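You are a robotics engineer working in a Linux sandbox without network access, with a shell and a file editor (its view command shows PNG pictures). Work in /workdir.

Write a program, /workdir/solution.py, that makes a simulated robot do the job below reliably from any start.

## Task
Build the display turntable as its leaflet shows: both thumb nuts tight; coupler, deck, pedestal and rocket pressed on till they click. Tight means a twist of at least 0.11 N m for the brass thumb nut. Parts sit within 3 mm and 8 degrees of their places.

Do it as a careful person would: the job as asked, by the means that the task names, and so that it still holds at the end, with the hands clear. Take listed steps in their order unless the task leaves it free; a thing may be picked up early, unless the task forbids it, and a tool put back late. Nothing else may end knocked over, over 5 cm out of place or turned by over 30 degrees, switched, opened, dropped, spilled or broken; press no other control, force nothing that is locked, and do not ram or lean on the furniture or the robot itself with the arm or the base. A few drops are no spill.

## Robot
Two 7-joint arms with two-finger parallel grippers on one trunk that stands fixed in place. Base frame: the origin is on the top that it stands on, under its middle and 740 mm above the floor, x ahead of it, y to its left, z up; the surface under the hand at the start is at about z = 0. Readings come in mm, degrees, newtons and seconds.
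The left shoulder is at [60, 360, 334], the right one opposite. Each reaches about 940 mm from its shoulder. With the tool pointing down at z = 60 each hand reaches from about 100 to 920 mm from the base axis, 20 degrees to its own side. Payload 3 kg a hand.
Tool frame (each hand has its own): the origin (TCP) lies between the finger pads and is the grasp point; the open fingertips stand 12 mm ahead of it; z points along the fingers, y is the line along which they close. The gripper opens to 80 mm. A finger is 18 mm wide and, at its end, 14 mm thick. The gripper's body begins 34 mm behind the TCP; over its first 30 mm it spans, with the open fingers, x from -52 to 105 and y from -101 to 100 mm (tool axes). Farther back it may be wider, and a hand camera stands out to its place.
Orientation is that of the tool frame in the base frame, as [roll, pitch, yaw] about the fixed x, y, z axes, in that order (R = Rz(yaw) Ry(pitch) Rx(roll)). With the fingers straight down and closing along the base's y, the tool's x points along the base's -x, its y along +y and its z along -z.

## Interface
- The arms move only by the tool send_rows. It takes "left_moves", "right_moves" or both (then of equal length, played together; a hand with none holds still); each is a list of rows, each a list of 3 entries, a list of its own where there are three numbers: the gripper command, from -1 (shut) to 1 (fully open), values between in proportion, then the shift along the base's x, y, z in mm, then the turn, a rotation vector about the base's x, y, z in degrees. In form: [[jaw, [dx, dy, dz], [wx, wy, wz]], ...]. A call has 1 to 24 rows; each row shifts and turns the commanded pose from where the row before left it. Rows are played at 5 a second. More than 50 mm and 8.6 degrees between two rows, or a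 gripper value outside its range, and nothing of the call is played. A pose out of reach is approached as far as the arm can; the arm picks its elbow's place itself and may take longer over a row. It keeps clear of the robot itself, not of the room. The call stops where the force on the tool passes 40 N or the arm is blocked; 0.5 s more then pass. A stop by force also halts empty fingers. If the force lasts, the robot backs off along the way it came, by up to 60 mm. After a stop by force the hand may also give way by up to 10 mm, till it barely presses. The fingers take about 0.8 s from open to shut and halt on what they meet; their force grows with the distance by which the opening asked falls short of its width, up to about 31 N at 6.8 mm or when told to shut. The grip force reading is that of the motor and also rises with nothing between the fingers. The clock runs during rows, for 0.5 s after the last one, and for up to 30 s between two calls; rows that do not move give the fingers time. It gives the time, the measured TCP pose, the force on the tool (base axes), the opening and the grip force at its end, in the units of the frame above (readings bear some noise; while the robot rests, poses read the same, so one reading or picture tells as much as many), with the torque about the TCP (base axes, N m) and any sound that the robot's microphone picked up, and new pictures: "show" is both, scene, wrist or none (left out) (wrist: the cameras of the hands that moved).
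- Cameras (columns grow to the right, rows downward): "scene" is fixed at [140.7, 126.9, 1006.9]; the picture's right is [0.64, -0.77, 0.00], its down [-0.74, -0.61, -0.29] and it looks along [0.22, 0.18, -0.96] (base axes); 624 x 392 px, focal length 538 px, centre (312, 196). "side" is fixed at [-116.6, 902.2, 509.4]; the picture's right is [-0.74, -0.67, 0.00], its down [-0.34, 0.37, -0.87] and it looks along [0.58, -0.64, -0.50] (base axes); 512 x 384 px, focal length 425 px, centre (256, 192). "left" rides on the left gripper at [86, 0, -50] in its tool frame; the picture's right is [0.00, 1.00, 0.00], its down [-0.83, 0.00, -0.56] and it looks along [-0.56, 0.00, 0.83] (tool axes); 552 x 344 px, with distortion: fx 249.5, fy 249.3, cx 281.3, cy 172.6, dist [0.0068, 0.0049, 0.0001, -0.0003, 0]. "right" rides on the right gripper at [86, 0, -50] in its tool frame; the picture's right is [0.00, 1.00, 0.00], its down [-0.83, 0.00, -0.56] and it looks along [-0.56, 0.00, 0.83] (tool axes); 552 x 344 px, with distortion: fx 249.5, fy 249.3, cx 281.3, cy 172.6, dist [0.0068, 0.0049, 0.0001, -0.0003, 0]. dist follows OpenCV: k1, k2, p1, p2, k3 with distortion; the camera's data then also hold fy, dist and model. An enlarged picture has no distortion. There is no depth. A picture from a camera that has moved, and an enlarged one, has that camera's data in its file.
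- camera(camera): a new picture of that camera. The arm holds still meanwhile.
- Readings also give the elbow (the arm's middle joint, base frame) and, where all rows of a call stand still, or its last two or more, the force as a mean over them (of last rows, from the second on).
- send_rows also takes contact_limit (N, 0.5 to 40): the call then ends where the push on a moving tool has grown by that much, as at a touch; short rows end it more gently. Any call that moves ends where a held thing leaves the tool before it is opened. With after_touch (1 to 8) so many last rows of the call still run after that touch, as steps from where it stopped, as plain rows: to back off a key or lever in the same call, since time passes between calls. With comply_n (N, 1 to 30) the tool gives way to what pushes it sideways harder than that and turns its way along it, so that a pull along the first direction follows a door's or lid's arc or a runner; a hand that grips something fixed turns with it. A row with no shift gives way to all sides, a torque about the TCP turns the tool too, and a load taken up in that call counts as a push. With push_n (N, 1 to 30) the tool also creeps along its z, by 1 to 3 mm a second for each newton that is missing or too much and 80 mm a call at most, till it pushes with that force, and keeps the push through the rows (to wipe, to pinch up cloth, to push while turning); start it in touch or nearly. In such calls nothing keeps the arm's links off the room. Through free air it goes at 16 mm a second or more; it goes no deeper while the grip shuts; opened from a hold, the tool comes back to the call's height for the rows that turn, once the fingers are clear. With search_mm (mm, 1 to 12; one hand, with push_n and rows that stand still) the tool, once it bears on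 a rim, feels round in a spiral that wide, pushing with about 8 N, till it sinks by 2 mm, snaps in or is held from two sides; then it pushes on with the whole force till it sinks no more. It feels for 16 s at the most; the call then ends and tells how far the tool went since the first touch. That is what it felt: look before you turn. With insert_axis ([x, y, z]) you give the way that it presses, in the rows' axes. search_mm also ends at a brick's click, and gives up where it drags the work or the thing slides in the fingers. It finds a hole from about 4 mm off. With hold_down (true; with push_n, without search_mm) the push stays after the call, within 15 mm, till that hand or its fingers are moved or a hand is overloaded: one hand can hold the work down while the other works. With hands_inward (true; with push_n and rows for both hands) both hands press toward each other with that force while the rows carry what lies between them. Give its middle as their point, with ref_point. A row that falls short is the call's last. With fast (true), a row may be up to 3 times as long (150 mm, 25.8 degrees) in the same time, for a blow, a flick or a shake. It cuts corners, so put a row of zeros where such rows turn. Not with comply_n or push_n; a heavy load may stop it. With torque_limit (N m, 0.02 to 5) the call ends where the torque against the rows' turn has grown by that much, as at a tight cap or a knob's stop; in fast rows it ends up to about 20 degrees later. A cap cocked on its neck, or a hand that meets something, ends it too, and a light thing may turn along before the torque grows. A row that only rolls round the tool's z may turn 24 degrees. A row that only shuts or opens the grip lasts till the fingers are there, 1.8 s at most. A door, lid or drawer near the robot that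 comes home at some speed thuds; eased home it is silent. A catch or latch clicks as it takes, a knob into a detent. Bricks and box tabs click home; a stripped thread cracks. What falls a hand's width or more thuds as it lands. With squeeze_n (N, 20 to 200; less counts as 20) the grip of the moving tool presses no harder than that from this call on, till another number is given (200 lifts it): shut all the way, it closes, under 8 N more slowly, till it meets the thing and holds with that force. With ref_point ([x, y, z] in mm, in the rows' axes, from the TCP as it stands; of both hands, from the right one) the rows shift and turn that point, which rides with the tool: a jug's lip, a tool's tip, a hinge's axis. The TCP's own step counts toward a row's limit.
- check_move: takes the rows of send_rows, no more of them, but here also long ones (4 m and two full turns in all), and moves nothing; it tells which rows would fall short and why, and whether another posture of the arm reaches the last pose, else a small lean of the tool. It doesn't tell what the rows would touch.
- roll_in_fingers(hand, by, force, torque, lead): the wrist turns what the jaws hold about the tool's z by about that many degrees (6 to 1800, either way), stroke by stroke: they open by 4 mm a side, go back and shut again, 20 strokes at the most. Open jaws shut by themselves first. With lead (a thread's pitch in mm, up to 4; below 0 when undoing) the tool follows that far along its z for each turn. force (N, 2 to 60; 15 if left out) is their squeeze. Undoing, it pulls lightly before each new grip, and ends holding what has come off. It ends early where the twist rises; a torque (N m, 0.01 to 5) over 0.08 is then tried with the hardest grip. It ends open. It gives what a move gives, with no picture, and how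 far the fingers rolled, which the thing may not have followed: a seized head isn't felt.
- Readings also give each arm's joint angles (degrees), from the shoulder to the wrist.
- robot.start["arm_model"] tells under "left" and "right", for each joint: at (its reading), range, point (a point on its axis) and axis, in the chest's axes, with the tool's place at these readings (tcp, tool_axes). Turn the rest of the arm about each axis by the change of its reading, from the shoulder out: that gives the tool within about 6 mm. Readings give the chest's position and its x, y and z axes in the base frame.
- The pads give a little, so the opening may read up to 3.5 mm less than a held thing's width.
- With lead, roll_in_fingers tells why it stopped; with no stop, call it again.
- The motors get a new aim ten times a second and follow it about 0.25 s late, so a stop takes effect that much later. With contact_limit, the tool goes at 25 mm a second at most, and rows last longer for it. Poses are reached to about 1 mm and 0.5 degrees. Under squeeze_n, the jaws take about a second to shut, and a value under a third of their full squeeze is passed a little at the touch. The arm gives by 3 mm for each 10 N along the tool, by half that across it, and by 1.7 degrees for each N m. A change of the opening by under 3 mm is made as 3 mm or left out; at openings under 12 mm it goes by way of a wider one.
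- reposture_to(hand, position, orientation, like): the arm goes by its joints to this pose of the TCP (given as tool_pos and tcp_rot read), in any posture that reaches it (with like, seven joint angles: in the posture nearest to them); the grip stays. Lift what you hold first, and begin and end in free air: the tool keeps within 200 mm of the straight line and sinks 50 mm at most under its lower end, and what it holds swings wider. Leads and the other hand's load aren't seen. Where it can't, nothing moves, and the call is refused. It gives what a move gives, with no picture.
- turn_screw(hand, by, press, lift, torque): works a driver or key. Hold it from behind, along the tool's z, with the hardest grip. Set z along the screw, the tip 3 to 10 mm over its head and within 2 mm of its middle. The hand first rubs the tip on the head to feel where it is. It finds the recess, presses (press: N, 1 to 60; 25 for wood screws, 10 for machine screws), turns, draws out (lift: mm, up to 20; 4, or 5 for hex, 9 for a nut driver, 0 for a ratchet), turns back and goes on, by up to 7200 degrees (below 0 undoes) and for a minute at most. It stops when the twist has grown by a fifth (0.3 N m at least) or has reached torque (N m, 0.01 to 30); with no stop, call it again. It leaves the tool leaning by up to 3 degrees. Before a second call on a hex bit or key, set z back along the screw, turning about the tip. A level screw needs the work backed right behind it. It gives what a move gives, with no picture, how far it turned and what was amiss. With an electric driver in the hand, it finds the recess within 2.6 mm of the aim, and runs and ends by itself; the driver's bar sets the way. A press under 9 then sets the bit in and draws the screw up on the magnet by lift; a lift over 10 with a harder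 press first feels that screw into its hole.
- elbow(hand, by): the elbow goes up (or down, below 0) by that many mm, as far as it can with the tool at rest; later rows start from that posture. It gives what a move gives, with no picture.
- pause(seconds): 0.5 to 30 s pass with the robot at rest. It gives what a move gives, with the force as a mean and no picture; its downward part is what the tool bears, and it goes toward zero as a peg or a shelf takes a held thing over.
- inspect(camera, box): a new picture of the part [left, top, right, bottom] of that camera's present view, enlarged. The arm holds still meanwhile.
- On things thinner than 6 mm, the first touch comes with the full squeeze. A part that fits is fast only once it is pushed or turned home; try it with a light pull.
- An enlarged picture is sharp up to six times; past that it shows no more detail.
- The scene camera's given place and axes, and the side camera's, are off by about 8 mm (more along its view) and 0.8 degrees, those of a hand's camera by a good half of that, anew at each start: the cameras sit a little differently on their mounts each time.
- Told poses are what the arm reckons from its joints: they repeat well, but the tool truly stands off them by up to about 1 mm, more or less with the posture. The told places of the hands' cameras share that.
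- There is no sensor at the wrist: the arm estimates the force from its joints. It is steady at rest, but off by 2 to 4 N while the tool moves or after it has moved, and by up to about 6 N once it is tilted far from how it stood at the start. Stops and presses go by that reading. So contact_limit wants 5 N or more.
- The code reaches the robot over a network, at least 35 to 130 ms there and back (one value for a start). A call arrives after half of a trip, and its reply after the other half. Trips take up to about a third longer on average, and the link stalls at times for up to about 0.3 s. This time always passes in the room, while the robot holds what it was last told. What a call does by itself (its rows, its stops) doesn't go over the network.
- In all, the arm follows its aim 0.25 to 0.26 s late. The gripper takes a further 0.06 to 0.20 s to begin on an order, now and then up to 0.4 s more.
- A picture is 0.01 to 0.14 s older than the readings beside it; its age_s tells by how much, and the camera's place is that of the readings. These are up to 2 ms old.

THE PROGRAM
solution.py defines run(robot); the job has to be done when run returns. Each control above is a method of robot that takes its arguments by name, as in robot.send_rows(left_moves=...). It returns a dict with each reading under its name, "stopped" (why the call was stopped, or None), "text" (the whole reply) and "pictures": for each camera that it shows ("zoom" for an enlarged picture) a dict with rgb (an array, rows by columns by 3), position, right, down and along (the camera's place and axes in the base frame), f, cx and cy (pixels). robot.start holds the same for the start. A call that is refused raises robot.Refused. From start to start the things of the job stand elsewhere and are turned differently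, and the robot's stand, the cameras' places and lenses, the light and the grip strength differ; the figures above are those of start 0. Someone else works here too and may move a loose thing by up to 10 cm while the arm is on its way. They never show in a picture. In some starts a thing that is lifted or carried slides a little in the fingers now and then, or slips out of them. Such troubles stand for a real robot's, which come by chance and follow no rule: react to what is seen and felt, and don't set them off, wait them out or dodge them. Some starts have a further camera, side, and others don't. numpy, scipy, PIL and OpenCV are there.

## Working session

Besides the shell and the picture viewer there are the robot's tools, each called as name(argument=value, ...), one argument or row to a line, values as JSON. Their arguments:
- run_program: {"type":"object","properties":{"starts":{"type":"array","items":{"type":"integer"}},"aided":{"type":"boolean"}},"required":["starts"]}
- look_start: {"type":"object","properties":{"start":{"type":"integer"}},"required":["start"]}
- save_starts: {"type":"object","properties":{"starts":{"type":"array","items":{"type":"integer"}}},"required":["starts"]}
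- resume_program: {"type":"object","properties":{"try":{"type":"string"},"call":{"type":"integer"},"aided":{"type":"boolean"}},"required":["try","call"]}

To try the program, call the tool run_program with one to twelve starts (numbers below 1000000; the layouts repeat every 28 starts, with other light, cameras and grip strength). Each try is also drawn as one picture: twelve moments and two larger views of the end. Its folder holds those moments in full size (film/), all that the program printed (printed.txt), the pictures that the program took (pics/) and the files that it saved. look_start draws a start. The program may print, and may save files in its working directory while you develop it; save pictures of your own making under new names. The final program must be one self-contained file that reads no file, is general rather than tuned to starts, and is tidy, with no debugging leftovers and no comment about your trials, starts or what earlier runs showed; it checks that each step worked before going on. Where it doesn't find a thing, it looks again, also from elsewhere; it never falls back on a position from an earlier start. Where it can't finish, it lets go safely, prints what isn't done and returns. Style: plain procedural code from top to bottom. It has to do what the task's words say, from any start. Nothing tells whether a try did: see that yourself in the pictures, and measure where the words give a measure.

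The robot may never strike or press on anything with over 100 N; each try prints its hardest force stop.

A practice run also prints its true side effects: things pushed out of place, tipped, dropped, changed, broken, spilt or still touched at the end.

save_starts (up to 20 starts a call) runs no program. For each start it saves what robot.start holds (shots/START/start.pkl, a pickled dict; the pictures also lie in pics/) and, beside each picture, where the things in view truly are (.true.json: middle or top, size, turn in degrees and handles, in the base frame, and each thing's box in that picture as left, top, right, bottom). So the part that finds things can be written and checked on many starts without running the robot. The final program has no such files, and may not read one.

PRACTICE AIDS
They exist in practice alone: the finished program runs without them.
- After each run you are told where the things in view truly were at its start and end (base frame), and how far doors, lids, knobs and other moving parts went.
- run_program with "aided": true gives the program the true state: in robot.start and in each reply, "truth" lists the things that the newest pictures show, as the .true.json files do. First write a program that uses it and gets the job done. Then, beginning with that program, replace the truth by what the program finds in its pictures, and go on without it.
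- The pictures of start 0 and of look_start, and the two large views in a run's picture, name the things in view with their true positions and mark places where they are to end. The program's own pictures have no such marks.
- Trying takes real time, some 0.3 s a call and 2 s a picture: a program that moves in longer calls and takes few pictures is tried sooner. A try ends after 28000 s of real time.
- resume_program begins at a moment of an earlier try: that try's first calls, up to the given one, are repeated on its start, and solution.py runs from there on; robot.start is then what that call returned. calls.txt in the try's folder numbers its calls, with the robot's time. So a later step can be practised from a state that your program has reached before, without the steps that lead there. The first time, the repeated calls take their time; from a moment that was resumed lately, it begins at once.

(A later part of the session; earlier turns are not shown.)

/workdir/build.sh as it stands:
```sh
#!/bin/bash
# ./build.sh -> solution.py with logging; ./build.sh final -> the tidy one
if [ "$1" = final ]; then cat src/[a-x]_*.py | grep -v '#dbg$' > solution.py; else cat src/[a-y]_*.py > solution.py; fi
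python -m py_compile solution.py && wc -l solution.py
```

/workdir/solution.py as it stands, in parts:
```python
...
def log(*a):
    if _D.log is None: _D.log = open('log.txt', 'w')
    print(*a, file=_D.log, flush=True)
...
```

```bash
cd /workdir && cat > lint.py <<'EOF'
import symtable,builtins,ast,sys
src=open('solution.py').read(); top=symtable.symtable(src,'s','exec')
defined={s.get_name() for s in top.get_symbols() if s.is_assigned() or s.is_imported() or s.is_namespace()}; used=set()
def walk(t):
    for s in t.get_symbols():
        if s.is_global() and s.is_referenced() or t is top and s.is_referenced():
            used.add(s.get_name())
            if s.get_name() not in defined and not hasattr(builtins,s.get_name()): print('undefined',s.get_name(),'in',t.get_name())
        if t is not top and s.is_local() and s.is_assigned() and not s.is_referenced() and s.get_name()!='_' and not t.get_children(): print('unused local',s.get_name(),t.get_name())
    for c in t.get_children(): walk(c)
walk(top); print('unused:',sorted(defined-used))
print('long lines:',sum(len(l)>140 for l in src.split('\n')))
EOF
python lint.py
```

```text
unused local k make_shape
unused local normals make_shape
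unused local i make_shape
unused local normal make_shape
unused local half finger_boxes
unused local features read_colours
unused local total read_colours
unused local side finger_marks
unused local m true_of
unused: ['NUT_LOOSE', '_os', 'run']
long lines: 16
```

run_program(
  starts=[56,61,62],
  aided=true,
)

```text
start 56: the program ran to its end; ended at 388 s after 274 calls; force stops 0; side effects: tt spacer0 is still touched; picture: runs/033_start56/film.png
truly, at the start (base frame, mm): square turntable plinth middle [332.0, 261.0, 28.0], turned -92.0 degrees; teal gear motor middle [295.0, 414.0, 18.0], turned -90.0 degrees; nylon spacer middle [469.0, 551.0, 10.0], turned 31.0 degrees; nylon spacer middle [475.0, 484.0, 10.0], turned -8.0 degrees; roller post middle [450.0, 336.0, 21.0], turned 97.0 degrees; roller post middle [493.0, 404.0, 21.0], turned -63.0 degrees; roller post middle [517.0, 515.0, 21.0], turned 80.0 degrees; roller post middle [462.0, 281.0, 21.0], turned -166.0 degrees; brass thumb nut middle [448.0, 423.0, 7.0], turned -144.0 degrees; brass thumb nut middle [338.0, 487.0, 7.0], turned 136.0 degrees; cross coupler middle [150.0, 502.0, 13.0], turned 68.0 degrees; round card deck middle [353.0, 38.0, 10.0], turned -80.0 degrees; round pedestal middle [473.0, 229.0, 21.0], turned -166.0 degrees; model rocket middle [523.0, -1.0, 13.0], turned 60.0 degrees; pin rack middle [390.0, 475.0, 7.0], turned -90.0 degrees; white patch lead middle [461.0, -122.0, 3.0]
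truly, at the end (base frame, mm): square turntable plinth middle [332.0, 261.0, 28.0], turned -92.0 degrees; teal gear motor middle [295.0, 414.0, 18.0], turned -90.0 degrees; nylon spacer middle [457.0, 529.0, 166.0], turned 42.0 degrees; nylon spacer middle [364.0, 246.0, 37.0], turned -40.0 degrees; roller post middle [450.0, 336.0, 21.0], turned 97.0 degrees; roller post middle [493.0, 404.0, 21.0], turned -63.0 degrees; roller post middle [517.0, 515.0, 21.0], turned 80.0 degrees; roller post middle [462.0, 281.0, 21.0], turned -166.0 degrees; brass thumb nut middle [448.0, 423.0, 7.0], turned -144.0 degrees; brass thumb nut middle [338.0, 487.0, 7.0], turned 136.0 degrees; cross coupler middle [150.0, 502.0, 13.0], turned 68.0 degrees; round card deck middle [353.0, 38.0, 10.0], turned -80.0 degrees; round pedestal middle [473.0, 229.0, 21.0], turned -166.0 degrees; model rocket middle [523.0, -1.0, 13.0], turned 60.0 degrees; pin rack middle [390.0, 475.0, 7.0], turned -90.0 degrees; turntable leaflet middle [634.0, 270.0, 133.0], turned -90.0 degrees
Trouble: reposture_to was refused: it found no way there; nothing moved.
Trouble: reposture_to was refused: it found no way there; nothing moved.
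Trouble: reposture_to was refused: it found no way there; nothing moved.
Trouble: reposture_to was refused: it found no way there; nothing moved.
Trouble: reposture_to was refused: it found no way there; nothing moved.
Trouble: reposture_to was refused: it found no way there; nothing moved.
Trouble: reposture_to was refused: it found no way there; nothing moved.
Trouble: reposture_to was refused: it found no way there; nothing moved.
Not done: spacer, motor, nut, nut, nut, nut, nut, post, post, post, post, coupler, deck, pedestal, rocket

start 61: the program ran to its end; ended at 246 s after 167 calls; force stops 1, the hardest at 40 N; side effects: tt motor is still touched; picture: runs/033_start61/film.png
truly, at the start (base frame, mm): square turntable plinth middle [290.0, 120.0, 28.0], turned -90.0 degrees; teal gear motor middle [130.0, 144.0, 18.0], turned 114.0 degrees; nylon spacer middle [216.0, 264.0, 10.0], turned 44.0 degrees; nylon spacer middle [395.0, 403.0, 10.0], turned 50.0 degrees; roller post middle [271.0, 274.0, 21.0], turned 3.0 degrees; roller post middle [387.0, 286.0, 21.0], turned 141.0 degrees; roller post middle [430.0, 299.0, 21.0], turned 45.0 degrees; roller post middle [438.0, 113.0, 21.0], turned -11.0 degrees; brass thumb nut middle [293.0, 397.0, 7.0], turned 43.0 degrees; brass thumb nut middle [412.0, 172.0, 7.0], turned 41.0 degrees; cross coupler middle [200.0, 377.0, 13.0], turned -140.0 degrees; round card deck middle [165.0, -98.0, 10.0], turned -70.0 degrees; round pedestal middle [427.0, 7.0, 21.0], turned 90.0 degrees; model rocket middle [357.0, -62.0, 15.0], turned -93.0 degrees; turntable leaflet middle [584.0, 120.0, 133.0], turned -90.0 degrees; pin rack middle [340.0, 325.0, 7.0], turned -90.0 degrees
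truly, at the end (base frame, mm): square turntable plinth middle [290.0, 120.0, 28.0], turned -90.0 degrees; teal gear motor middle [129.0, 145.0, 181.0], turned 114.0 degrees; nylon spacer middle [321.0, 106.0, 37.0], turned 58.0 degrees; nylon spacer middle [258.0, 106.0, 37.0], turned 51.0 degrees; roller post middle [271.0, 274.0, 21.0], turned 3.0 degrees; roller post middle [387.0, 286.0, 21.0], turned 141.0 degrees; roller post middle [430.0, 299.0, 21.0], turned 45.0 degrees; roller post middle [438.0, 113.0, 21.0], turned -11.0 degrees; brass thumb nut middle [293.0, 397.0, 7.0], turned 43.0 degrees; brass thumb nut middle [412.0, 172.0, 7.0], turned 41.0 degrees; cross coupler middle [200.0, 377.0, 13.0], turned -140.0 degrees; round card deck middle [165.0, -98.0, 10.0], turned -70.0 degrees; round pedestal middle [427.0, 7.0, 21.0], turned 90.0 degrees; model rocket middle [357.0, -62.0, 15.0], turned -93.0 degrees; pin rack middle [340.0, 325.0, 7.0], turned -90.0 degrees; wiring chart middle [584.0, -570.0, 133.0], turned -90.0 degrees
Trouble: reposture_to was refused: it found no way there; nothing moved.
Trouble: reposture_to was refused: it found no way there; nothing moved.
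Trouble: reposture_to was refused: it found no way there; nothing moved.
Trouble: reposture_to was refused: it found no way there; nothing moved.
Trouble: reposture_to was refused: it found no way there; nothing moved.
Trouble: reposture_to was refused: it found no way there; nothing moved.
Trouble: reposture_to was refused: it found no way there; nothing moved.
Trouble: reposture_to was refused: it found no way there; nothing moved.
Trouble: reposture_to was refused: it found no way there; nothing moved.
Not done: motor, nut, nut, nut, nut, nut, post, post, post, post, coupler, deck, pedestal, rocket

start 62: the program ran to its end; ended at 214 s after 163 calls; force stops 0; side effects: tt motor is still touched; picture: runs/033_start62/film.png
truly, at the start (base frame, mm): square turntable plinth middle [300.0, 119.0, 28.0], turned -92.0 degrees; teal gear motor middle [230.0, 279.0, 18.0], turned -88.0 degrees; nylon spacer middle [430.0, 140.0, 10.0], turned 41.0 degrees; nylon spacer middle [145.0, 206.0, 10.0], turned -98.0 degrees; roller post middle [384.0, 376.0, 21.0], turned -111.0 degrees; roller post middle [550.0, 388.0, 21.0], turned -60.0 degrees; roller post middle [478.0, 413.0, 21.0], turned -146.0 degrees; roller post middle [329.0, -35.0, 21.0], turned 41.0 degrees; brass thumb nut middle [392.0, 270.0, 7.0], turned 13.0 degrees; brass thumb nut middle [397.0, 318.0, 7.0], turned 133.0 degrees; cross coupler middle [205.0, 431.0, 13.0], turned -98.0 degrees; round card deck middle [201.0, -98.0, 10.0], turned -10.0 degrees; round pedestal middle [122.0, 49.0, 21.0], turned -26.0 degrees; model rocket middle [484.0, -155.0, 15.0], turned -149.0 degrees; turntable leaflet middle [584.0, 120.0, 133.0], turned -90.0 degrees; pin rack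 middle [340.0, 325.0, 7.0], turned -90.0 degrees
truly, at the end (base frame, mm): square turntable plinth middle [300.0, 119.0, 28.0], turned -92.0 degrees; teal gear motor middle [231.0, 278.0, 188.0], turned -88.0 degrees; nylon spacer middle [332.0, 103.0, 37.0], turned 25.0 degrees; nylon spacer middle [268.0, 106.0, 37.0], turned -95.0 degrees; roller post middle [384.0, 376.0, 21.0], turned -111.0 degrees; roller post middle [550.0, 388.0, 21.0], turned -60.0 degrees; roller post middle [478.0, 413.0, 21.0], turned -146.0 degrees; roller post middle [329.0, -35.0, 21.0], turned 41.0 degrees; brass thumb nut middle [392.0, 270.0, 7.0], turned 13.0 degrees; brass thumb nut middle [397.0, 318.0, 7.0], turned 133.0 degrees; cross coupler middle [205.0, 431.0, 13.0], turned -98.0 degrees; round card deck middle [201.0, -98.0, 10.0], turned -10.0 degrees; round pedestal middle [122.0, 49.0, 21.0], turned -26.0 degrees; model rocket middle [484.0, -155.0, 15.0], turned -149.0 degrees; pin rack middle [340.0, 325.0, 7.0], turned -90.0 degrees; turntable leaflet middle [584.0, 120.0, 133.0], turned -90.0 degrees
Trouble: reposture_to was refused: it found no way there; nothing moved.
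Trouble: reposture_to was refused: it found no way there; nothing moved.
Trouble: reposture_to was refused: it found no way there; nothing moved.
Trouble: reposture_to was refused: it found no way there; nothing moved.
Trouble: reposture_to was refused: it found no way there; nothing moved.
Trouble: reposture_to was refused: it found no way there; nothing moved.
Trouble: reposture_to was refused: it found no way there; nothing moved.
Trouble: reposture_to was refused: it found no way there; nothing moved.
Not done: motor, nut, nut, nut, nut, nut, post, post, post, post, coupler, deck, pedestal, rocket
```

```bash
cd /workdir; cut -c1-250 runs/033_start61/log.txt | head -150
```

```text
  #1 t1.2 r1 send0 [388.2, 528.7, 296.9] [179.9, -0.1, -180.0] F[-0.2, 0.2, -0.1] w80.0 g0.1 
  #2 t5.2 r3 send0 [388.1, 528.8, 296.9] [179.9, -0.1, -180.0] F[-0.6, -0.1, -0.4] w80.0 g0.1 
  #3 t7.3 r4 repo0 [412.5, 179.7, 380.0] [179.9, -33.8, 179.9] F[0.1, -0.4, 1.2] w80.0 g0.1 dq 0 dp [-0.15 -0.14  0.14] 
  #4 t8.5 r5 send1 [412.4, 179.8, 379.9] [179.7, -34.0, 179.9] F[0.7, -1.2, -0.4] w50.0 g0.0 
fingers [ 4.54 -0.81 -2.15  0.   -0.   -0.1 ] 0.9709090909090909
===== spacer False 9.6
  #8 t13.9 r10 repo0 [410.0, 660.2, 384.1] [180.0, -33.8, 180.0] F[0.7, -0.8, -0.3] w50.0 g0.0 dq 4 dp [-0.08  0.84 -0.09] 
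  #9 t15.1 r11 send1 [409.9, 659.0, 383.9] [-180.0, -33.9, -180.0] F[1.2, -0.7, 0.2] w80.0 g0.0 
  #13 t19.2 r14 repo0 [410.0, 419.1, 384.1] [179.7, -33.8, -179.8] F[1.0, -1.1, -1.3] w80.0 g0.1 dq 0 dp [-0.08 -0.26 -0.09] 
  #17 t22.2 r16 repo0 [409.8, 178.8, 384.1] [179.9, -33.8, -179.9] F[1.3, -0.6, -0.4] w80.0 g0.1 dq 2 dp [-0.28 -0.56 -0.09] 
  #21 t25.5 r19 repo0 [409.8, -60.8, 384.1] [180.0, -34.0, 179.9] F[2.1, 0.0, -0.7] w80.0 g0.0 dq 0 dp [-0.28 -0.16 -0.09] 
  #25 t34.4 r29 repo0 [251.6, 119.7, 211.2] [-179.8, -10.0, -180.0] F[0.4, -1.0, 0.3] w80.0 g0.0 dq 1 dp [-0.29 -0.27 -0.13] 
plinth [289.78 120.57  -0.7   -0.     0.   -90.  ] [0.88, 0.87, 0.88, 0.99] T[290.0, 120.0, 28.0] y-90.0 t0 d0.6
  #30 t37.2 r32 send1 [251.7, 119.6, 211.2] [-179.9, -10.1, -180.0] F[0.5, -1.0, 0.5] w50.0 g0.0 
level [289.81 120.57  -0.71  -0.03   0.01 -90.  ] 0.9867412173542448
fingers [-0.02  0.02  0.1  -0.   -0.    0.3 ] 0.8469546791795014
level [289.9  121.    -0.57   0.04   0.04 -89.7 ] 0.9867412173542448
fingers [-0.   -0.06 -0.    0.   -0.    0.  ] 0.8380627507668039
leaflets [array([583.39, 121.37,  -0.  ,   0.  ,   0.  , -89.68])]
new deck [166.08 -96.92   9.3 ] lean 0 yaw -0 sure 0.68 T[165.0, -98.0, 10.0] y-70.0 t0 d1.5
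new rack [341.66 326.85   6.7 ] lean 0 yaw -270 sure 0.53 T[340.0, 325.0, 7.0] y-90.0 t0 d2.5
new nut [411.37 173.81   6.35] lean 0 yaw -0 sure 0.66 T[412.0, 172.0, 7.0] y41.0 t0 d1.9
new spacer [215.02 264.44   9.75] lean 0 yaw -0 sure 0.57 T[216.0, 264.0, 10.0] y44.0 t0 d1.1
new rocket [357.47 -59.41  15.2 ] lean 102 yaw -93 sure 0.56 T[357.0, -62.0, 15.0] y-93.0 t102 d2.6
new pedestal [426.5   9.5  20.5] lean 0 yaw -0 sure 0.53 T[427.0, 7.0, 21.0] y90.0 t0 d2.6
new spacer [393.76 404.65   9.75] lean 0 yaw 0 sure 0.53 T[395.0, 403.0, 10.0] y50.0 t0 d2.1
new coupler [197.94 377.72  12.75] lean 0 yaw 41 sure 0.51 T[200.0, 377.0, 13.0] y-140.0 t0 d2.2
new motor [128.23 144.4   17.35] lean 0 yaw -246 sure 0.49 T[130.0, 144.0, 18.0] y114.0 t0 d1.8
new post [437.24 114.48  20.51] lean 0 yaw -11 sure 0.49 T[438.0, 113.0, 21.0] y-11.0 t0 d1.7
new nut [292.42 398.83   6.35] lean 0 yaw 0 sure 0.45 T[293.0, 397.0, 7.0] y43.0 t0 d1.9
new post [429.18 301.89  20.51] lean 0 yaw 44 sure 0.45 T[430.0, 299.0, 21.0] y45.0 t0 d3.0
new post [270.21 274.96  20.51] lean 0 yaw 5 sure 0.40 T[271.0, 274.0, 21.0] y3.0 t0 d1.2
new post [386.18 287.97  20.51] lean 0 yaw -219 sure 0.37 T[387.0, 286.0, 21.0] y141.0 t0 d2.1
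stock ['coupler:0.51', 'deck:0.68', 'leaflet:1.00', 'motor:0.49', 'nut:0.45', 'nut:0.66', 'pedestal:0.53', 'plinth:1.00', 'post:0.37', 'post:0.40', 'post:0.45', 'post:0.49', 'rack:0.53', 'rocket:0.56', 'spacer:0.53', 'spacer:0.57']
plan (80, False, array([ 216.02,  262.7 ,   22.37,  -73.99, -128.16,  -23.33]), array([ 96., -50., -63., 168., -42.,  89.,  19.])) spacer [215.02 264.44   9.75] lean 0 yaw -0 sure 0.57 
TROUBLE reposture_to was refused: it found no way there; nothing moved
===== spacer False 38.3
  #33 t64.7 r78 send3 [251.5, 119.7, 221.4] [-179.9, -10.1, -180.0] F[1.2, -0.6, 0.2] w50.0 g0.1 
   off aim [-0.1   0.1   0.02] [-0.39 -0.27  0.07] True
plan (95, False, array([ 216.71,  263.98,   22.53,  -19.6 , -148.89,   -5.25]), array([-26., -54.,  62., 170.,  42.,  86., -25.])) spacer [215.02 264.44   9.75] lean 0 yaw -0 sure 0.57 
  #34 t80.0 r97 repo0 [216.4, 263.7, 174.8] [179.8, -30.2, 165.0] F[1.2, -0.3, -0.1] w50.0 g0.1 dq 3 dp [-0.31 -0.28 -0.2 ] 
  #35 t81.2 r98 send3 [216.5, 264.0, 92.9] [179.9, -30.4, 165.0] F[2.7, -1.3, -0.4] w50.0 g0.1 
   off aim [ 0.19  0.36 -0.05] [-0.21  0.02  0.37] True
  #36 t82.4 r99 send1 [216.5, 264.2, 92.0] [179.9, -30.2, 165.0] F[2.7, -1.3, -0.7] w80.0 g0.0 
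close spacer [215.   264.89   9.75] lean 0 yaw -0 sure 0.79 T[216.0, 264.0, 10.0] y44.0 t0 d1.3
  #40 t86.4 r104 send1 [216.6, 264.1, 92.0] [179.9, -30.2, 165.0] F[2.8, -2.4, -0.5] w22.3 g0.1 
  #41 t87.3 r104 send1 [216.9, 264.2, 67.4] [179.9, -30.2, 165.0] F[1.4, -0.8, -0.7] w22.3 g0.0 
   off aim [ 0.14  0.17 -0.05] [ 0.21 -0.23 -0.13] True
  #42 t89.7 r106 send9{'contact_limit': 9} [216.6, 264.5, 21.4] [179.9, -30.2, 165.0] F[1.1, -0.2, -0.3] w22.3 g0.1 
   off aim [ 0.14  0.17 -0.05] [-0.09  0.07 -1.13] True
  #43 t90.7 r106 send1 [217.0, 264.5, 22.7] [179.9, -30.1, 165.0] F[0.3, -0.2, -0.7] w11.0 g35.5 
  #44 t91.9 r108 send3 [216.0, 264.2, 34.5] [179.9, -30.2, 164.9] F[1.4, -0.4, -0.9] w11.0 g35.8 
   off aim [ 0.14  0.17 -0.15] [-0.69 -0.23 -0.03] True
  #45 t94.2 r110 send8 [217.0, 264.2, 175.9] [179.8, -30.2, 165.1] F[1.0, -0.3, 0.2] w11.0 g35.9 
   off aim [ 0.22  0.15 -0.  ] [ 0.31 -0.23  0.9 ] True
hold spacer [-0.39  0.03  0.39 -0.06 -0.08 -0.11] 0.99
set down [ 133.49   47.4    23.08  -26.09 -147.94   -7.01] [ 63. -11.   4. 156.  26.  60.  28.] True
  #48 t101.7 r121 repo0 [133.1, 47.3, 174.8] [-179.9, -30.0, 159.7] F[1.9, -1.5, 1.8] w11.0 g36.0 dq 2 dp [-0.39 -0.1  -0.2 ] 
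  #49 t102.9 r123 send3 [133.5, 47.5, 92.8] [-179.8, -30.0, 159.7] F[0.4, -0.8, 0.5] w11.0 g35.9 
   off aim [-0.19 -0.02 -0.2 ] [ 0.01  0.1  -0.28] True
  #52 t108.7 r133 send2 [134.2, 47.6, 38.1] [-179.8, -30.0, 159.7] F[1.8, -0.8, 0.1] w11.0 g36.0 
   off aim [-0.19 -0.02 -0.2 ] [0.71 0.2  0.02] True
  #53 t111.5 r136 send10{'contact_limit': 6} [133.2, 48.0, 22.4] [-179.9, -30.1, 159.7] F[1.7, 0.1, 0.8] w10.9 g35.6 stopped in row 10 (left hand): the force on the tool changed by as much as was asked; the commanded pose now l
   off aim [-0.07  0.05 -0.25] [-0.29  0.6   2.32] False
  #54 t112.5 r137 send1 [133.2, 48.1, 22.3] [-179.9, -30.1, 159.7] F[1.7, -0.2, 0.0] w18.9 g0.1 
  #55 t113.7 r138 send3 [133.5, 47.6, 42.3] [-179.8, -30.0, 159.7] F[2.5, -0.5, 0.6] w18.9 g0.1 
   off aim [-0.12 -0.06  0.05] [ 0.3 -0.4 -0.1] True
  #56 t114.7 r138 send2 [133.4, 47.9, 92.3] [-179.9, -29.9, 159.7] F[0.6, -0.1, 1.1] w18.9 g0.2 
   off aim [-0.07 -0.19  0.  ] [ 0.2 -0.1 -0.1] True
  #57 t116.2 r139 send1 [133.5, 47.7, 92.1] [-179.9, -30.0, 159.7] F[0.7, -0.1, 1.0] w80.0 g0.2 
  #60 t122.4 r146 send5 [133.4, 47.0, 175.5] [-179.9, -30.0, 159.8] F[3.7, -2.7, 0.0] w80.0 g0.2 
   off aim [-0.03 -0.09  0.1 ] [ 0.2 -1.   0.5] True
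plan (36, True, array([131.9 ,  48.7 ,  19.  , 159.61,  83.21,  -0.  ]), array([ 56., -25.,  26., 169.,  19.,  35., -61.])) spacer [131.9   48.7    9.75] lean 0 yaw -5 sure 0.73 
  #61 t126.0 r149 repo0 [210.3, -49.4, 284.8] [-174.4, 12.2, 104.6] F[1.0, 0.0, -0.8] w80.0 g0.0 dq 0 dp [-0.41 -0.36  0.39] 
  #62 t127.7 r150 repo0 [131.6, 49.0, 175.1] [180.0, 0.0, 55.0] F[0.1, -0.3, 0.4] w80.0 g0.1 dq 1 dp [-0.3  0.3  0.1] 
  #63 t128.9 r151 send3 [131.7, 48.4, 89.4] [-179.9, 0.0, 55.2] F[0.3, -1.0, 0.4] w80.0 g0.1 
   off aim [0.06 0.08 0.13] [-0.2 -0.3  0.4] True
close spacer [132.86  49.16   9.75] lean 0 yaw -5 sure 0.85 T[132.0, 48.0, 10.0] y40.0 t0 d1.4
  #67 t132.9 r155 send1 [131.8, 48.5, 89.3] [-179.9, 0.1, 55.2] F[0.3, -1.1, 0.3] w22.7 g0.1 
  #68 t133.7 r156 send1 [132.9, 49.3, 64.4] [180.0, 0.0, 55.2] F[0.1, -0.3, -0.2] w22.7 g0.0 
   off aim [ 0.   -0.    0.13] [0.04 0.14 0.4 ] True
  #69 t136.4 r157 send10{'contact_limit': 9} [133.4, 48.8, 18.9] [-179.9, 0.1, 55.3] F[0.4, -0.8, -0.5] w22.7 g0.0 
   off aim [-0.02  0.14  0.23] [ 0.54 -0.36 -0.1 ] True
  #70 t137.4 r158 send1 [133.3, 48.9, 19.1] [-179.9, 0.1, 55.2] F[0.4, -0.9, 0.1] w11.1 g35.5 
  #71 t138.6 r160 send3 [132.9, 49.5, 30.4] [-179.9, 0.1, 55.3] F[0.6, 0.0, -1.7] w11.1 g36.2 
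   off aim [-0.02  0.14  0.23] [ 0.04  0.34 -0.6 ] True
  #72 t140.8 r163 send8 [132.4, 49.7, 175.4] [180.0, 0.0, 55.2] F[1.5, -0.2, 0.3] w11.1 g36.3 
   off aim [ 0.   -0.    0.13] [-0.46  0.54  0.4 ] True
mount [ 321.47  106.91   44.93 -142.52 -109.95    0.  ] [ 45. -15.  -1. 162.  -0.  33. -60.] 7
  #73 t143.1 r166 repo0 [321.9, 107.1, 174.6] [180.0, -0.2, 75.5] F[0.4, 1.5, 0.8] w11.0 g36.8 dq 1 dp [ 0.43  0.19 -0.4 ] 
  #74 t144.3 r168 send3 [321.6, 106.6, 114.9] [180.0, -0.1, 75.5] F[0.3, 0.2, -0.5] w10.9 g35.8 
   off aim [ 0.1  -0.03  0.2 ] [ 0.13 -0.31 -0.03] True
hold spacer [-0.53  0.01  0.94 -0.01 -0.14  0.  ] 0.98
track [289.89 120.85  -0.33   0.     0.   -89.65] 0.96 T[290.0, 120.0, 28.0] y-90.0 t0 d0.8
  #78 t146.5 r173 send1 [321.6, 107.9, 98.1] [180.0, -0.1, 75.5] F[-0.6, 0.7, 0.7] w10.9 g35.8 
   off aim [-0.04  0.    0.14] [ 0.    0.34 -0.01] True
  #79 t147.9 r175 send4{'contact_limit': 9} [321.6, 107.6, 83.0] [180.0, -0.1, 75.5] F[0.2, 1.0, 0.2] w10.9 g36.2 
   off aim [-0.04  0.    0.14] [ 0.    0.04 -0.11] True
hold spacer [-0.4  -0.03  0.27  0.06  0.11 -0.  ] 0.98
track [289.85 120.73  -0.56  -0.     0.   -89.66] 0.94 T[290.0, 120.0, 28.0] y-90.0 t0 d0.9
sharpen [ 0.15  0.41 -0.  ] 0.8
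  #84 t150.3 r179 send1 [321.8, 108.3, 78.6] [180.0, -0.1, 75.5] F[-0.4, 0.5, -0.1] w10.9 g36.4 
   off aim [0.09 0.04 0.17] [-0.03  0.08 -0.06] True
  #85 t154.5 r186 send18{'contact_limit': 7} [321.8, 107.9, 47.0] [180.0, -0.1, 75.5] F[2.2, -0.9, 0.6] w10.9 g36.4 stops so far: 1, the hardest at 40 N; stopped in row 18 (left hand): the force on the tool passed its limit at 40 N (the readings are 
   off aim [0.09 0.04 0.17] [-0.03 -0.32  2.34] False
gap 0.8 of 30
  #86 t156.1 r187 send1 [321.7, 108.1, 46.2] [180.0, -0.1, 75.5] F[0.7, 0.4, -0.6] w18.9 g0.0 stops so far: 1, the hardest at 40 N
  #87 t157.3 r188 send3 [321.6, 108.4, 66.0] [180.0, -0.1, 75.5] F[0.8, 0.5, -0.9] w18.9 g0.0 stops so far: 1, the hardest at 40 N
   off aim [-0. -0. -0.] [-0.2  0.5 -1. ] True
  #88 t158.3 r189 send2 [321.2, 108.2, 116.3] [180.0, -0.1, 75.5] F[1.5, 0.9, -0.6] w18.9 g0.1 stops so far: 1, the hardest at 40 N
   off aim [-0. -0. -0.] [-0.6  0.3 -0.7] True
  #89 t159.7 r190 send1 [321.3, 108.1, 116.0] [180.0, -0.2, 75.5] F[1.5, 0.9, -0.7] w80.0 g0.1 stops so far: 1, the hardest at 40 N
track [289.87 120.95  -0.54   0.     0.   -89.61] 0.96 T[290.0, 120.0, 28.0] y-90.0 t0 d1.1
seen spacer [-0.1  -0.21 -0.5   0.   -0.   -0.  ] [0.95, 0.94, 0.49, 0.4, 0.34, 0.26, 0.28, 0.28, 0.15, 0.17, 0.12] T[321.0, 106.0, 37.0] y58.0 t0 d1.0
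  #93 t162.5 r192 send3 [321.3, 108.5, 174.8] [180.0, -0.1, 75.5] F[1.9, -0.6, -1.0] w80.0 g0.0 stops so far: 1, the hardest at 40 N
   off aim [-0. -0. -0.] [-0.5  0.6 -0.2] True
===== spacer False 162.5
plan (35, True, array([393.76, 404.65,  19.  ,  68.88, 166.3 ,  -0.  ]), array([ -7., -20.,  -1., 167.,  -0.,  33., -52.])) spacer [393.76 404.65   9.75] lean 0 yaw 0 sure 0.53 
  #94 t167.0 r197 repo0 [393.8, 404.8, 175.0] [-179.7, 0.1, 135.1] F[1.0, 0.3, 0.4] w80.0 g0.0 dq 1 dp [0.04 0.15 0.  ] stops so far: 1, the hardest at 40 N
  #95 t168.2 r198 send3 [393.8, 405.0, 88.9] [-179.9, 0.0, 135.0] F[0.0, -0.8, 0.2] w80.0 g0.1 stops so far: 1, the hardest at 40 N
   off aim [-0.07  0.07 -0.  ] [ 0.04  0.35 -0.1 ] True
close spacer [393.35 404.03   9.75] lean 0 yaw 0 sure 0.89 T[395.0, 403.0, 10.0] y50.0 t0 d1.9
  #99 t172.2 r203 send1 [393.4, 404.9, 88.8] [-179.9, 0.0, 135.1] F[0.1, -1.1, 0.1] w22.1 g0.2 stops so far: 1, the hardest at 40 N
  #100 t173.0 r203 send1 [393.1, 404.4, 63.9] [-179.9, 0.0, 135.1] F[1.7, -0.7, -0.4] w22.1 g0.1 stops so far: 1, the hardest at 40 N
   off aim [-0.07  0.07  0.1 ] [-0.25  0.37 -0.1 ] True
  #101 t175.6 r204 send10{'contact_limit': 9} [393.2, 403.8, 18.7] [-179.9, 0.0, 135.1] F[0.9, 1.0, 1.6] w22.1 g0.0 stops so far: 1, the hardest at 40 N
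   off aim [-0.07  0.07  0.1 ] [-0.15 -0.23 -0.3 ] True
  #102 t176.8 r205 send1 [393.2, 403.8, 18.8] [-179.9, 0.0, 135.1] F[0.7, 1.1, 1.8] w11.6 g36.0 stops so far: 1, the hardest at 40 N
  #103 t178.2 r207 send3 [393.6, 403.8, 30.7] [-179.9, 0.0, 135.1] F[0.5, -0.3, 0.3] w11.6 g35.6 stops so far: 1, the hardest at 40 N
   off aim [-0.07  0.07  0.1 ] [ 0.25 -0.23 -0.3 ] True
  #104 t180.4 r210 send8 [393.0, 403.7, 174.9] [-179.9, -0.1, 135.1] F[0.7, 0.3, -1.4] w11.6 g35.8 stops so far: 1, the hardest at 40 N
   off aim [-0.    0.14  0.1 ] [-0.35 -0.33 -0.1 ] True
mount [ 258.47  106.74   44.96  -68.32 -166.53   -0.  ] [ -2. -42.  65. 165.  53.  50. -29.] 25
  #105 t183.6 r214 repo0 [258.0, 107.0, 174.5] [-179.9, -0.1, 135.1] F[0.4, -0.9, 0.9] w11.6 g35.8 dq 1 dp [-0.47  0.26 -0.5 ] stops so far: 1, the hardest at 40 N
  #106 t184.9 r215 send3 [258.4, 106.6, 114.9] [-179.9, 0.0, 135.1] F[-0.3, 1.0, 0.8] w11.6 g36.4 stops so far: 1, the hardest at 40 N
   off aim [-0.07  0.07 -0.29] [-0.07 -0.14 -0.06] True
hold spacer [-0.51  0.02  0.65  0.04 -0.09 -0.  ] 0.97
track [289.7  120.74  -0.4   -0.     0.   -89.64] 0.96 T[290.0, 120.0, 28.0] y-90.0 t0 d1.0
  #110 t187.1 r219 send1 [258.2, 106.7, 97.4] [-179.9, 0.0, 135.0] F[1.5, 0.9, 0.8] w11.6 g35.8 stops so far: 1, the hardest at 40 N
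   off aim [-0.16  0.04 -0.36] [ 0.29 -0.19 -0.35] True
  #111 t188.5 r220 send4{'contact_limit': 9} [257.9, 106.7, 82.5] [-179.9, 0.0, 135.3] F[0.3, 0.2, 0.9] w11.6 g35.7 stops so far: 1, the hardest at 40 N
   off aim [-0.16  0.04 -0.06] [-0.01 -0.19 -0.25] True
hold spacer [-0.15 -0.01  0.1   0.01  0.11 -0.  ] 0.95
track [289.91 120.62  -0.09  -0.     0.   -89.66] 0.95 T[290.0, 120.0, 28.0] y-90.0 t0 d0.8
sharpen [-0.11  0.11  0.  ] 0.89
  #116 t190.8 r224 send1 [258.1, 107.4, 78.6] [-179.9, 0.0, 135.6] F[0.2, 0.3, 0.9] w11.6 g35.8 stops so far: 1, the hardest at 40 N
   off aim [-0.09  0.13  0.26] [ 0.2   0.4  -0.06] True
  #117 t195.3 r229 send18{'contact_limit': 7} [257.6, 106.7, 46.1] [-179.9, 0.0, 135.5] F[0.3, 1.4, 0.9] w11.6 g36.5 stops so far: 1, the hardest at 40 N; stopped in row 18 (left hand): the force on the tool changed by as much as was asked; the comma
   off aim [-0.09  0.13  0.16] [-0.3  -0.3   1.44] False
gap -0.1 of 30
```

```bash
cd /workdir && grep -v "off aim" runs/033_start61/log.txt | cut -c1-220 | sed -n '/===== motor/,$p' | head -50; for s in 56 62; do echo; echo == $s; grep -v "off aim" runs/033_start$s/log.txt | cut -c1-220 | grep -B7 -m3 TROUBLE; done; tail -5 runs/033_start61/calls.txt
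```

```text
===== motor False 203.6
plan (56, True, array([ 121.6 ,  161.64,   15.  , -150.52,   98.71,    0.  ]), array([ 32.,   8.,  48., 160., 159., -16.,  34.])) motor [128.98 144.66  17.35] lean 0 yaw -247 sure 0.46 
  #126 t207.4 r239 repo0 [121.1, 161.5, 85.2] [-179.7, 0.1, -66.6] F[0.8, 1.6, 0.5] w80.0 g0.1 dq 6 dp [-0.5  -0.14  0.2 ] stops so far: 1, the hardest at 40 N
  #127 t208.2 r240 send1 [121.3, 161.2, 85.1] [-179.8, 0.0, -66.7] F[0.7, 1.7, 0.6] w80.0 g0.1 stops so far: 1, the hardest at 40 N
close motor [130.23 144.21  17.35] lean 0 yaw -246 sure 0.31 T[130.0, 144.0, 18.0] y114.0 t0 d0.3
  #131 t212.4 r245 send1 [121.3, 161.2, 85.1] [-179.8, 0.0, -66.7] F[0.5, 1.5, 0.8] w36.9 g0.0 stops so far: 1, the hardest at 40 N
  #132 t213.2 r245 send1 [122.5, 160.9, 59.8] [180.0, 0.1, -66.0] F[0.2, 0.2, 1.8] w36.9 g0.1 stops so far: 1, the hardest at 40 N
  #133 t215.9 r247 send10{'contact_limit': 9} [122.7, 161.1, 14.8] [-179.9, 0.1, -66.1] F[1.1, 0.1, -0.1] w36.9 g0.1 stops so far: 1, the hardest at 40 N
  #134 t217.1 r248 send1 [122.8, 161.1, 14.8] [-179.9, 0.1, -66.1] F[1.2, 0.0, 0.5] w26.6 g35.9 stops so far: 1, the hardest at 40 N
  #135 t218.3 r250 send3 [123.0, 161.3, 26.6] [-179.9, 0.2, -66.1] F[0.5, 0.8, -0.1] w26.6 g36.1 stops so far: 1, the hardest at 40 N
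  #136 t220.8 r254 send8 [123.1, 161.6, 169.5] [-179.9, 0.1, -66.1] F[0.0, 0.6, -0.2] w26.6 g35.6 left hand out of reach, approached as far as the arm can: row 8 (row 8: joint 5, 6 at its end (1 is at the sho; stops so f
mount [ 289.99   77.04   42.45 -126.8  -127.75    0.  ] [ 48. -15.   3. 162.   2.  33. -40.] 25
TROUBLE reposture_to was refused: it found no way there; nothing moved
===== motor False 220.8
  #137 t221.9 r256 send3 [122.6, 161.6, 170.9] [179.8, -0.4, -66.1] F[-0.5, 0.0, 0.2] w26.6 g36.2 left hand out of reach, approached as far as the arm can: row 2 (row 2: joint 5, 6 at its end (1 is at the sho; stops so f
  #138 t222.8 r257 send1 [122.7, 161.7, 171.5] [179.8, -0.4, -66.1] F[-0.7, 0.3, 0.2] w26.6 g35.8 left hand out of reach, approached as far as the arm can: row 1 (row 1: joint 5, 6 at its end (1 is at the sho; stops so f
hold motor [ 0.38  0.01  0.11  0.18  0.89 -0.42] 0.62
set down [ 362.55 -204.05   15.19   61.28  168.36   -0.48] [ 61.  26.   1. 107.  -1.  46.  23.] True
TROUBLE reposture_to was refused: it found no way there; nothing moved
===== motor False 223.8
  #141 t226.1 r262 send3 [122.7, 161.9, 172.1] [180.0, -1.0, -66.1] F[0.1, 0.5, -0.4] w26.6 g35.9 left hand out of reach, approached as far as the arm can: row 2 (row 2: joint 5, 6 at its end (1 is at the sho; stops so f
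hold motor [ 0.04  0.01  0.05  0.08 -0.   -0.03] 0.59
set down [ 365.83 -198.37   15.28   31.1   176.4    -0.24] [ 60.  25.   1. 108.  -2.  46.  42.] True
TROUBLE reposture_to was refused: it found no way there; nothing moved
===== motor False 227.2
  #144 t229.5 r268 send3 [122.8, 161.8, 173.7] [180.0, -1.0, -66.1] F[-0.4, 0.8, -0.6] w26.6 g35.7 left hand out of reach, approached as far as the arm can: row 2 (row 2: joint 5, 6 at its end (1 is at the sho; stops so 
hold motor [-0.03 -0.    0.03  0.06 -0.05 -0.01] 0.6
set down [ 357.55 -208.31   15.33   89.64  155.25   -0.66] [ 61.  26.   1. 107.  -1.  46.   3.] True
TROUBLE reposture_to was refused: it found no way there; nothing moved
===== motor False 230.6
  #147 t232.8 r274 send3 [122.6, 161.8, 174.4] [179.8, -1.4, -66.1] F[0.3, 0.8, -1.0] w26.6 g36.3 left hand out of reach, approached as far as the arm can: row 2 (row 2: joint 5, 6 at its end (1 is at the sho; stops so f
hold motor [-0.01 -0.    0.    0.02 -0.01  0.  ] 0.6
set down [ 366.89 -191.88   15.34    0.    179.17    0.  ] [ 60.  25.   2. 109.  -2.  46.  62.] True
TROUBLE reposture_to was refused: it found no way there; nothing moved
===== motor False 233.9
  #150 t236.2 r280 send3 [122.9, 162.2, 175.6] [179.6, -1.8, -66.1] F[0.4, 1.2, -1.4] w26.6 g36.1 left hand out of reach, approached as far as the arm can: row 2 (row 2: joint 5, 6 at its end (1 is at the sho; stops so f
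hold motor [ 0.05 -0.   -0.03 -0.08  0.06  0.03] 0.6
set down [ 351.4  -210.64   15.28  115.26  137.36   -0.9 ] [ 62.  26.   1. 107.  -0.  46. -17.] True
TROUBLE reposture_to was refused: it found no way there; nothing moved
===== motor False 237.3
  #153 t239.6 r285 send3 [122.6, 161.5, 176.9] [179.6, -1.8, -66.1] F[-0.1, 1.2, -1.3] w26.6 g35.9 left hand out of reach, approached as far as the arm can: row 2 (row 2: joint 5, 6 at its end (1 is at the sho; stops so 
hold motor [-0.    0.   -0.01 -0.02  0.01  0.  ] 0.6
set down [ 365.76 -185.42   15.26  -31.1   176.39    0.25] [ 60.  24.   1. 110.  -2.  46.  82.] True
TROUBLE reposture_to was refused: it found no way there; nothing moved
===== motor False 240.7
  #156 t243.0 r292 send3 [122.4, 161.9, 178.2] [179.8, -2.4, -66.1] F[-0.3, 0.6, -1.6] w26.6 g36.1 left hand out of reach, approached as far as the arm can: row 2 (row 2: joint 5, 6 at its end (1 is at the sho; stops so 
hold motor [ 0.02 -0.   -0.01 -0.02  0.05  0.02] 0.61
set down [ 344.82 -210.69   15.25  137.42  115.31   -1.14] [ 63.  26.   1. 108.   0.  46. -37.] True
TROUBLE reposture_to was refused: it found no way there; nothing moved

== 56
  #72 t103.3 r110 send1 [467.9, 549.3, 89.0] [179.9, 0.0, -165.1] F[-0.9, -0.2, 1.1] w22.3 g0.1 
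  #73 t104.0 r110 send1 [468.1, 549.5, 63.4] [179.9, 0.0, -165.1] F[-1.3, -0.5, 0.6] w22.3 g0.1 
  #74 t106.6 r112 send10{'contact_limit': 9} [468.4, 549.7, 19.3] [179.9, 0.0, -165.1] F[-2.2, -0.7, 2.9] w22.3 g0.0 
  #75 t107.5 r112 send1 [468.4, 549.7, 19.3] [179.9, 0.0, -165.1] F[-2.1, -0.6, 3.0] w11.1 g28.2 
  #76 t108.7 r113 send3 [468.1, 549.7, 30.7] [179.9, 0.1, -165.1] F[-0.4, -0.1, -2.5] w10.9 g28.1 
  #77 t111.0 r115 send8 [468.1, 549.9, 175.3] [179.9, 0.0, -165.1] F[0.8, -0.1, -1.6] w10.9 g28.1 
mount [300.06 247.34  44.52 154.35 -92.6    0.  ] [-27.  11.  59. 150. 157. -26.  -9.] 38
TROUBLE reposture_to was refused: it found no way there; nothing moved
--
  #99 t143.8 r153 send1 [456.4, 527.9, 89.0] [179.8, 0.0, -160.2] F[-0.7, 2.3, -1.3] w22.6 g0.0 
  #100 t144.6 r154 send1 [455.8, 528.2, 63.8] [179.8, 0.0, -160.2] F[0.2, 1.1, -0.8] w22.6 g0.1 
  #101 t147.1 r155 send10{'contact_limit': 9} [456.5, 527.9, 19.0] [179.8, 0.0, -160.2] F[-0.6, 0.5, 1.6] w22.6 g0.0 
  #102 t148.1 r156 send1 [456.5, 527.9, 19.1] [179.8, 0.0, -160.2] F[-0.6, 0.4, 1.7] w11.2 g28.2 
  #103 t149.2 r157 send3 [456.6, 528.0, 30.8] [179.8, 0.1, -160.2] F[0.7, 0.9, -3.1] w11.2 g27.9 
  #104 t151.5 r160 send8 [456.5, 527.9, 175.2] [179.8, 0.0, -160.2] F[-2.0, -1.5, -0.4] w11.2 g28.0 
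mount [300.06 247.34  44.52 165.12 -71.66   0.  ] [-27.  12.  60. 150. 156. -26.   7.] 38
TROUBLE reposture_to was refused: it found no way there; nothing moved
--
  #126 t182.5 r196 send1 [456.0, 528.1, 89.1] [179.9, 0.1, -159.7] F[-1.6, 0.9, 1.0] w22.6 g0.0 
  #127 t183.3 r196 send1 [455.8, 528.2, 63.6] [179.9, 0.0, -159.7] F[-1.5, 0.7, 0.9] w22.6 g0.1 
  #128 t185.8 r198 send10{'contact_limit': 9} [456.2, 528.1, 18.7] [179.9, 0.1, -159.8] F[-0.6, 0.5, 0.9] w22.6 g0.0 
  #129 t186.8 r199 send1 [456.3, 528.1, 18.8] [179.9, 0.1, -159.8] F[-0.5, 0.4, 1.1] w11.2 g28.3 
  #130 t187.9 r200 send3 [456.1, 528.3, 31.2] [179.9, 0.1, -159.8] F[-1.5, 0.7, -1.9] w11.2 g28.0 
  #131 t190.1 r202 send8 [455.4, 527.9, 175.0] [179.8, 0.1, -159.8] F[-0.4, 1.7, -1.5] w11.2 g27.9 
mount [300.06 247.34  44.52 173.06 -49.5    0.  ] [-28.  12.  61. 150. 155. -26.  22.] 39
TROUBLE reposture_to was refused: it found no way there; nothing moved

== 62
  #129 t183.4 r196 send1 [231.5, 262.4, 84.9] [179.9, 4.9, 92.1] F[0.0, 1.5, -0.5] w36.8 g0.1 
  #130 t184.2 r196 send1 [231.6, 261.5, 60.4] [179.9, 4.8, 92.0] F[0.3, 2.0, 1.4] w36.8 g0.1 
  #131 t186.8 r198 send10{'contact_limit': 9} [231.7, 260.8, 14.5] [180.0, 4.9, 92.0] F[0.4, 4.1, 1.5] w36.8 g0.0 
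  #132 t187.9 r199 send1 [231.7, 261.0, 14.6] [180.0, 4.9, 92.1] F[0.6, 4.5, 1.7] w27.0 g35.9 
  #133 t189.1 r200 send3 [231.2, 260.8, 27.1] [179.9, 4.9, 92.1] F[0.1, 3.5, -0.1] w27.0 g36.1 
  #134 t191.4 r203 send8 [230.8, 261.7, 174.7] [180.0, 4.9, 92.1] F[-0.4, 2.4, -3.5] w27.0 g36.0 
mount [298.88  74.95  43.25 126.56 122.92  -5.53] [ 48. -15.   1. 163.   8.  28. -49.] 21
TROUBLE reposture_to was refused: it found no way there; nothing moved
===== motor False 191.4
  #135 t192.8 r205 send3 [231.4, 261.5, 179.6] [179.9, 4.9, 92.0] F[0.7, 1.8, -2.3] w27.0 g35.9 left hand out of reach, approached as far as the arm can: row 3 (row 3: joint 5, 6 at its end (1 is at the sho
hold motor [ 0.61  0.05 -0.28 -0.04  0.4  -0.31] 0.58
set down [ 382.84 -139.95   14.77    0.    174.6     0.  ] [ 57.  19.   1. 119.  -8.  39.  64.] True
TROUBLE reposture_to was refused: it found no way there; nothing moved
===== motor False 193.8
  #138 t195.8 r209 send3 [231.3, 261.5, 179.9] [179.6, 5.3, 92.0] F[1.1, 2.2, -2.4] w27.0 g35.3 left hand out of reach, approached as far as the arm can: row 2 (row 2: joint 5, 6 at its end (1 is at the sho
hold motor [ 0.01 -0.    0.01  0.04  0.    0.02] 0.59
set down [ 381.72 -146.41   14.79   30.33  172.02   -1.43] [ 54.  19.   4. 119.  -7.  38.  44.] True
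TROUBLE reposture_to was refused: it found no way there; nothing moved
154 240.7 s pause
155 240.8 s inspect
156 243.0 s send_rows
157 244.1 s pause
158 244.2 s inspect
```

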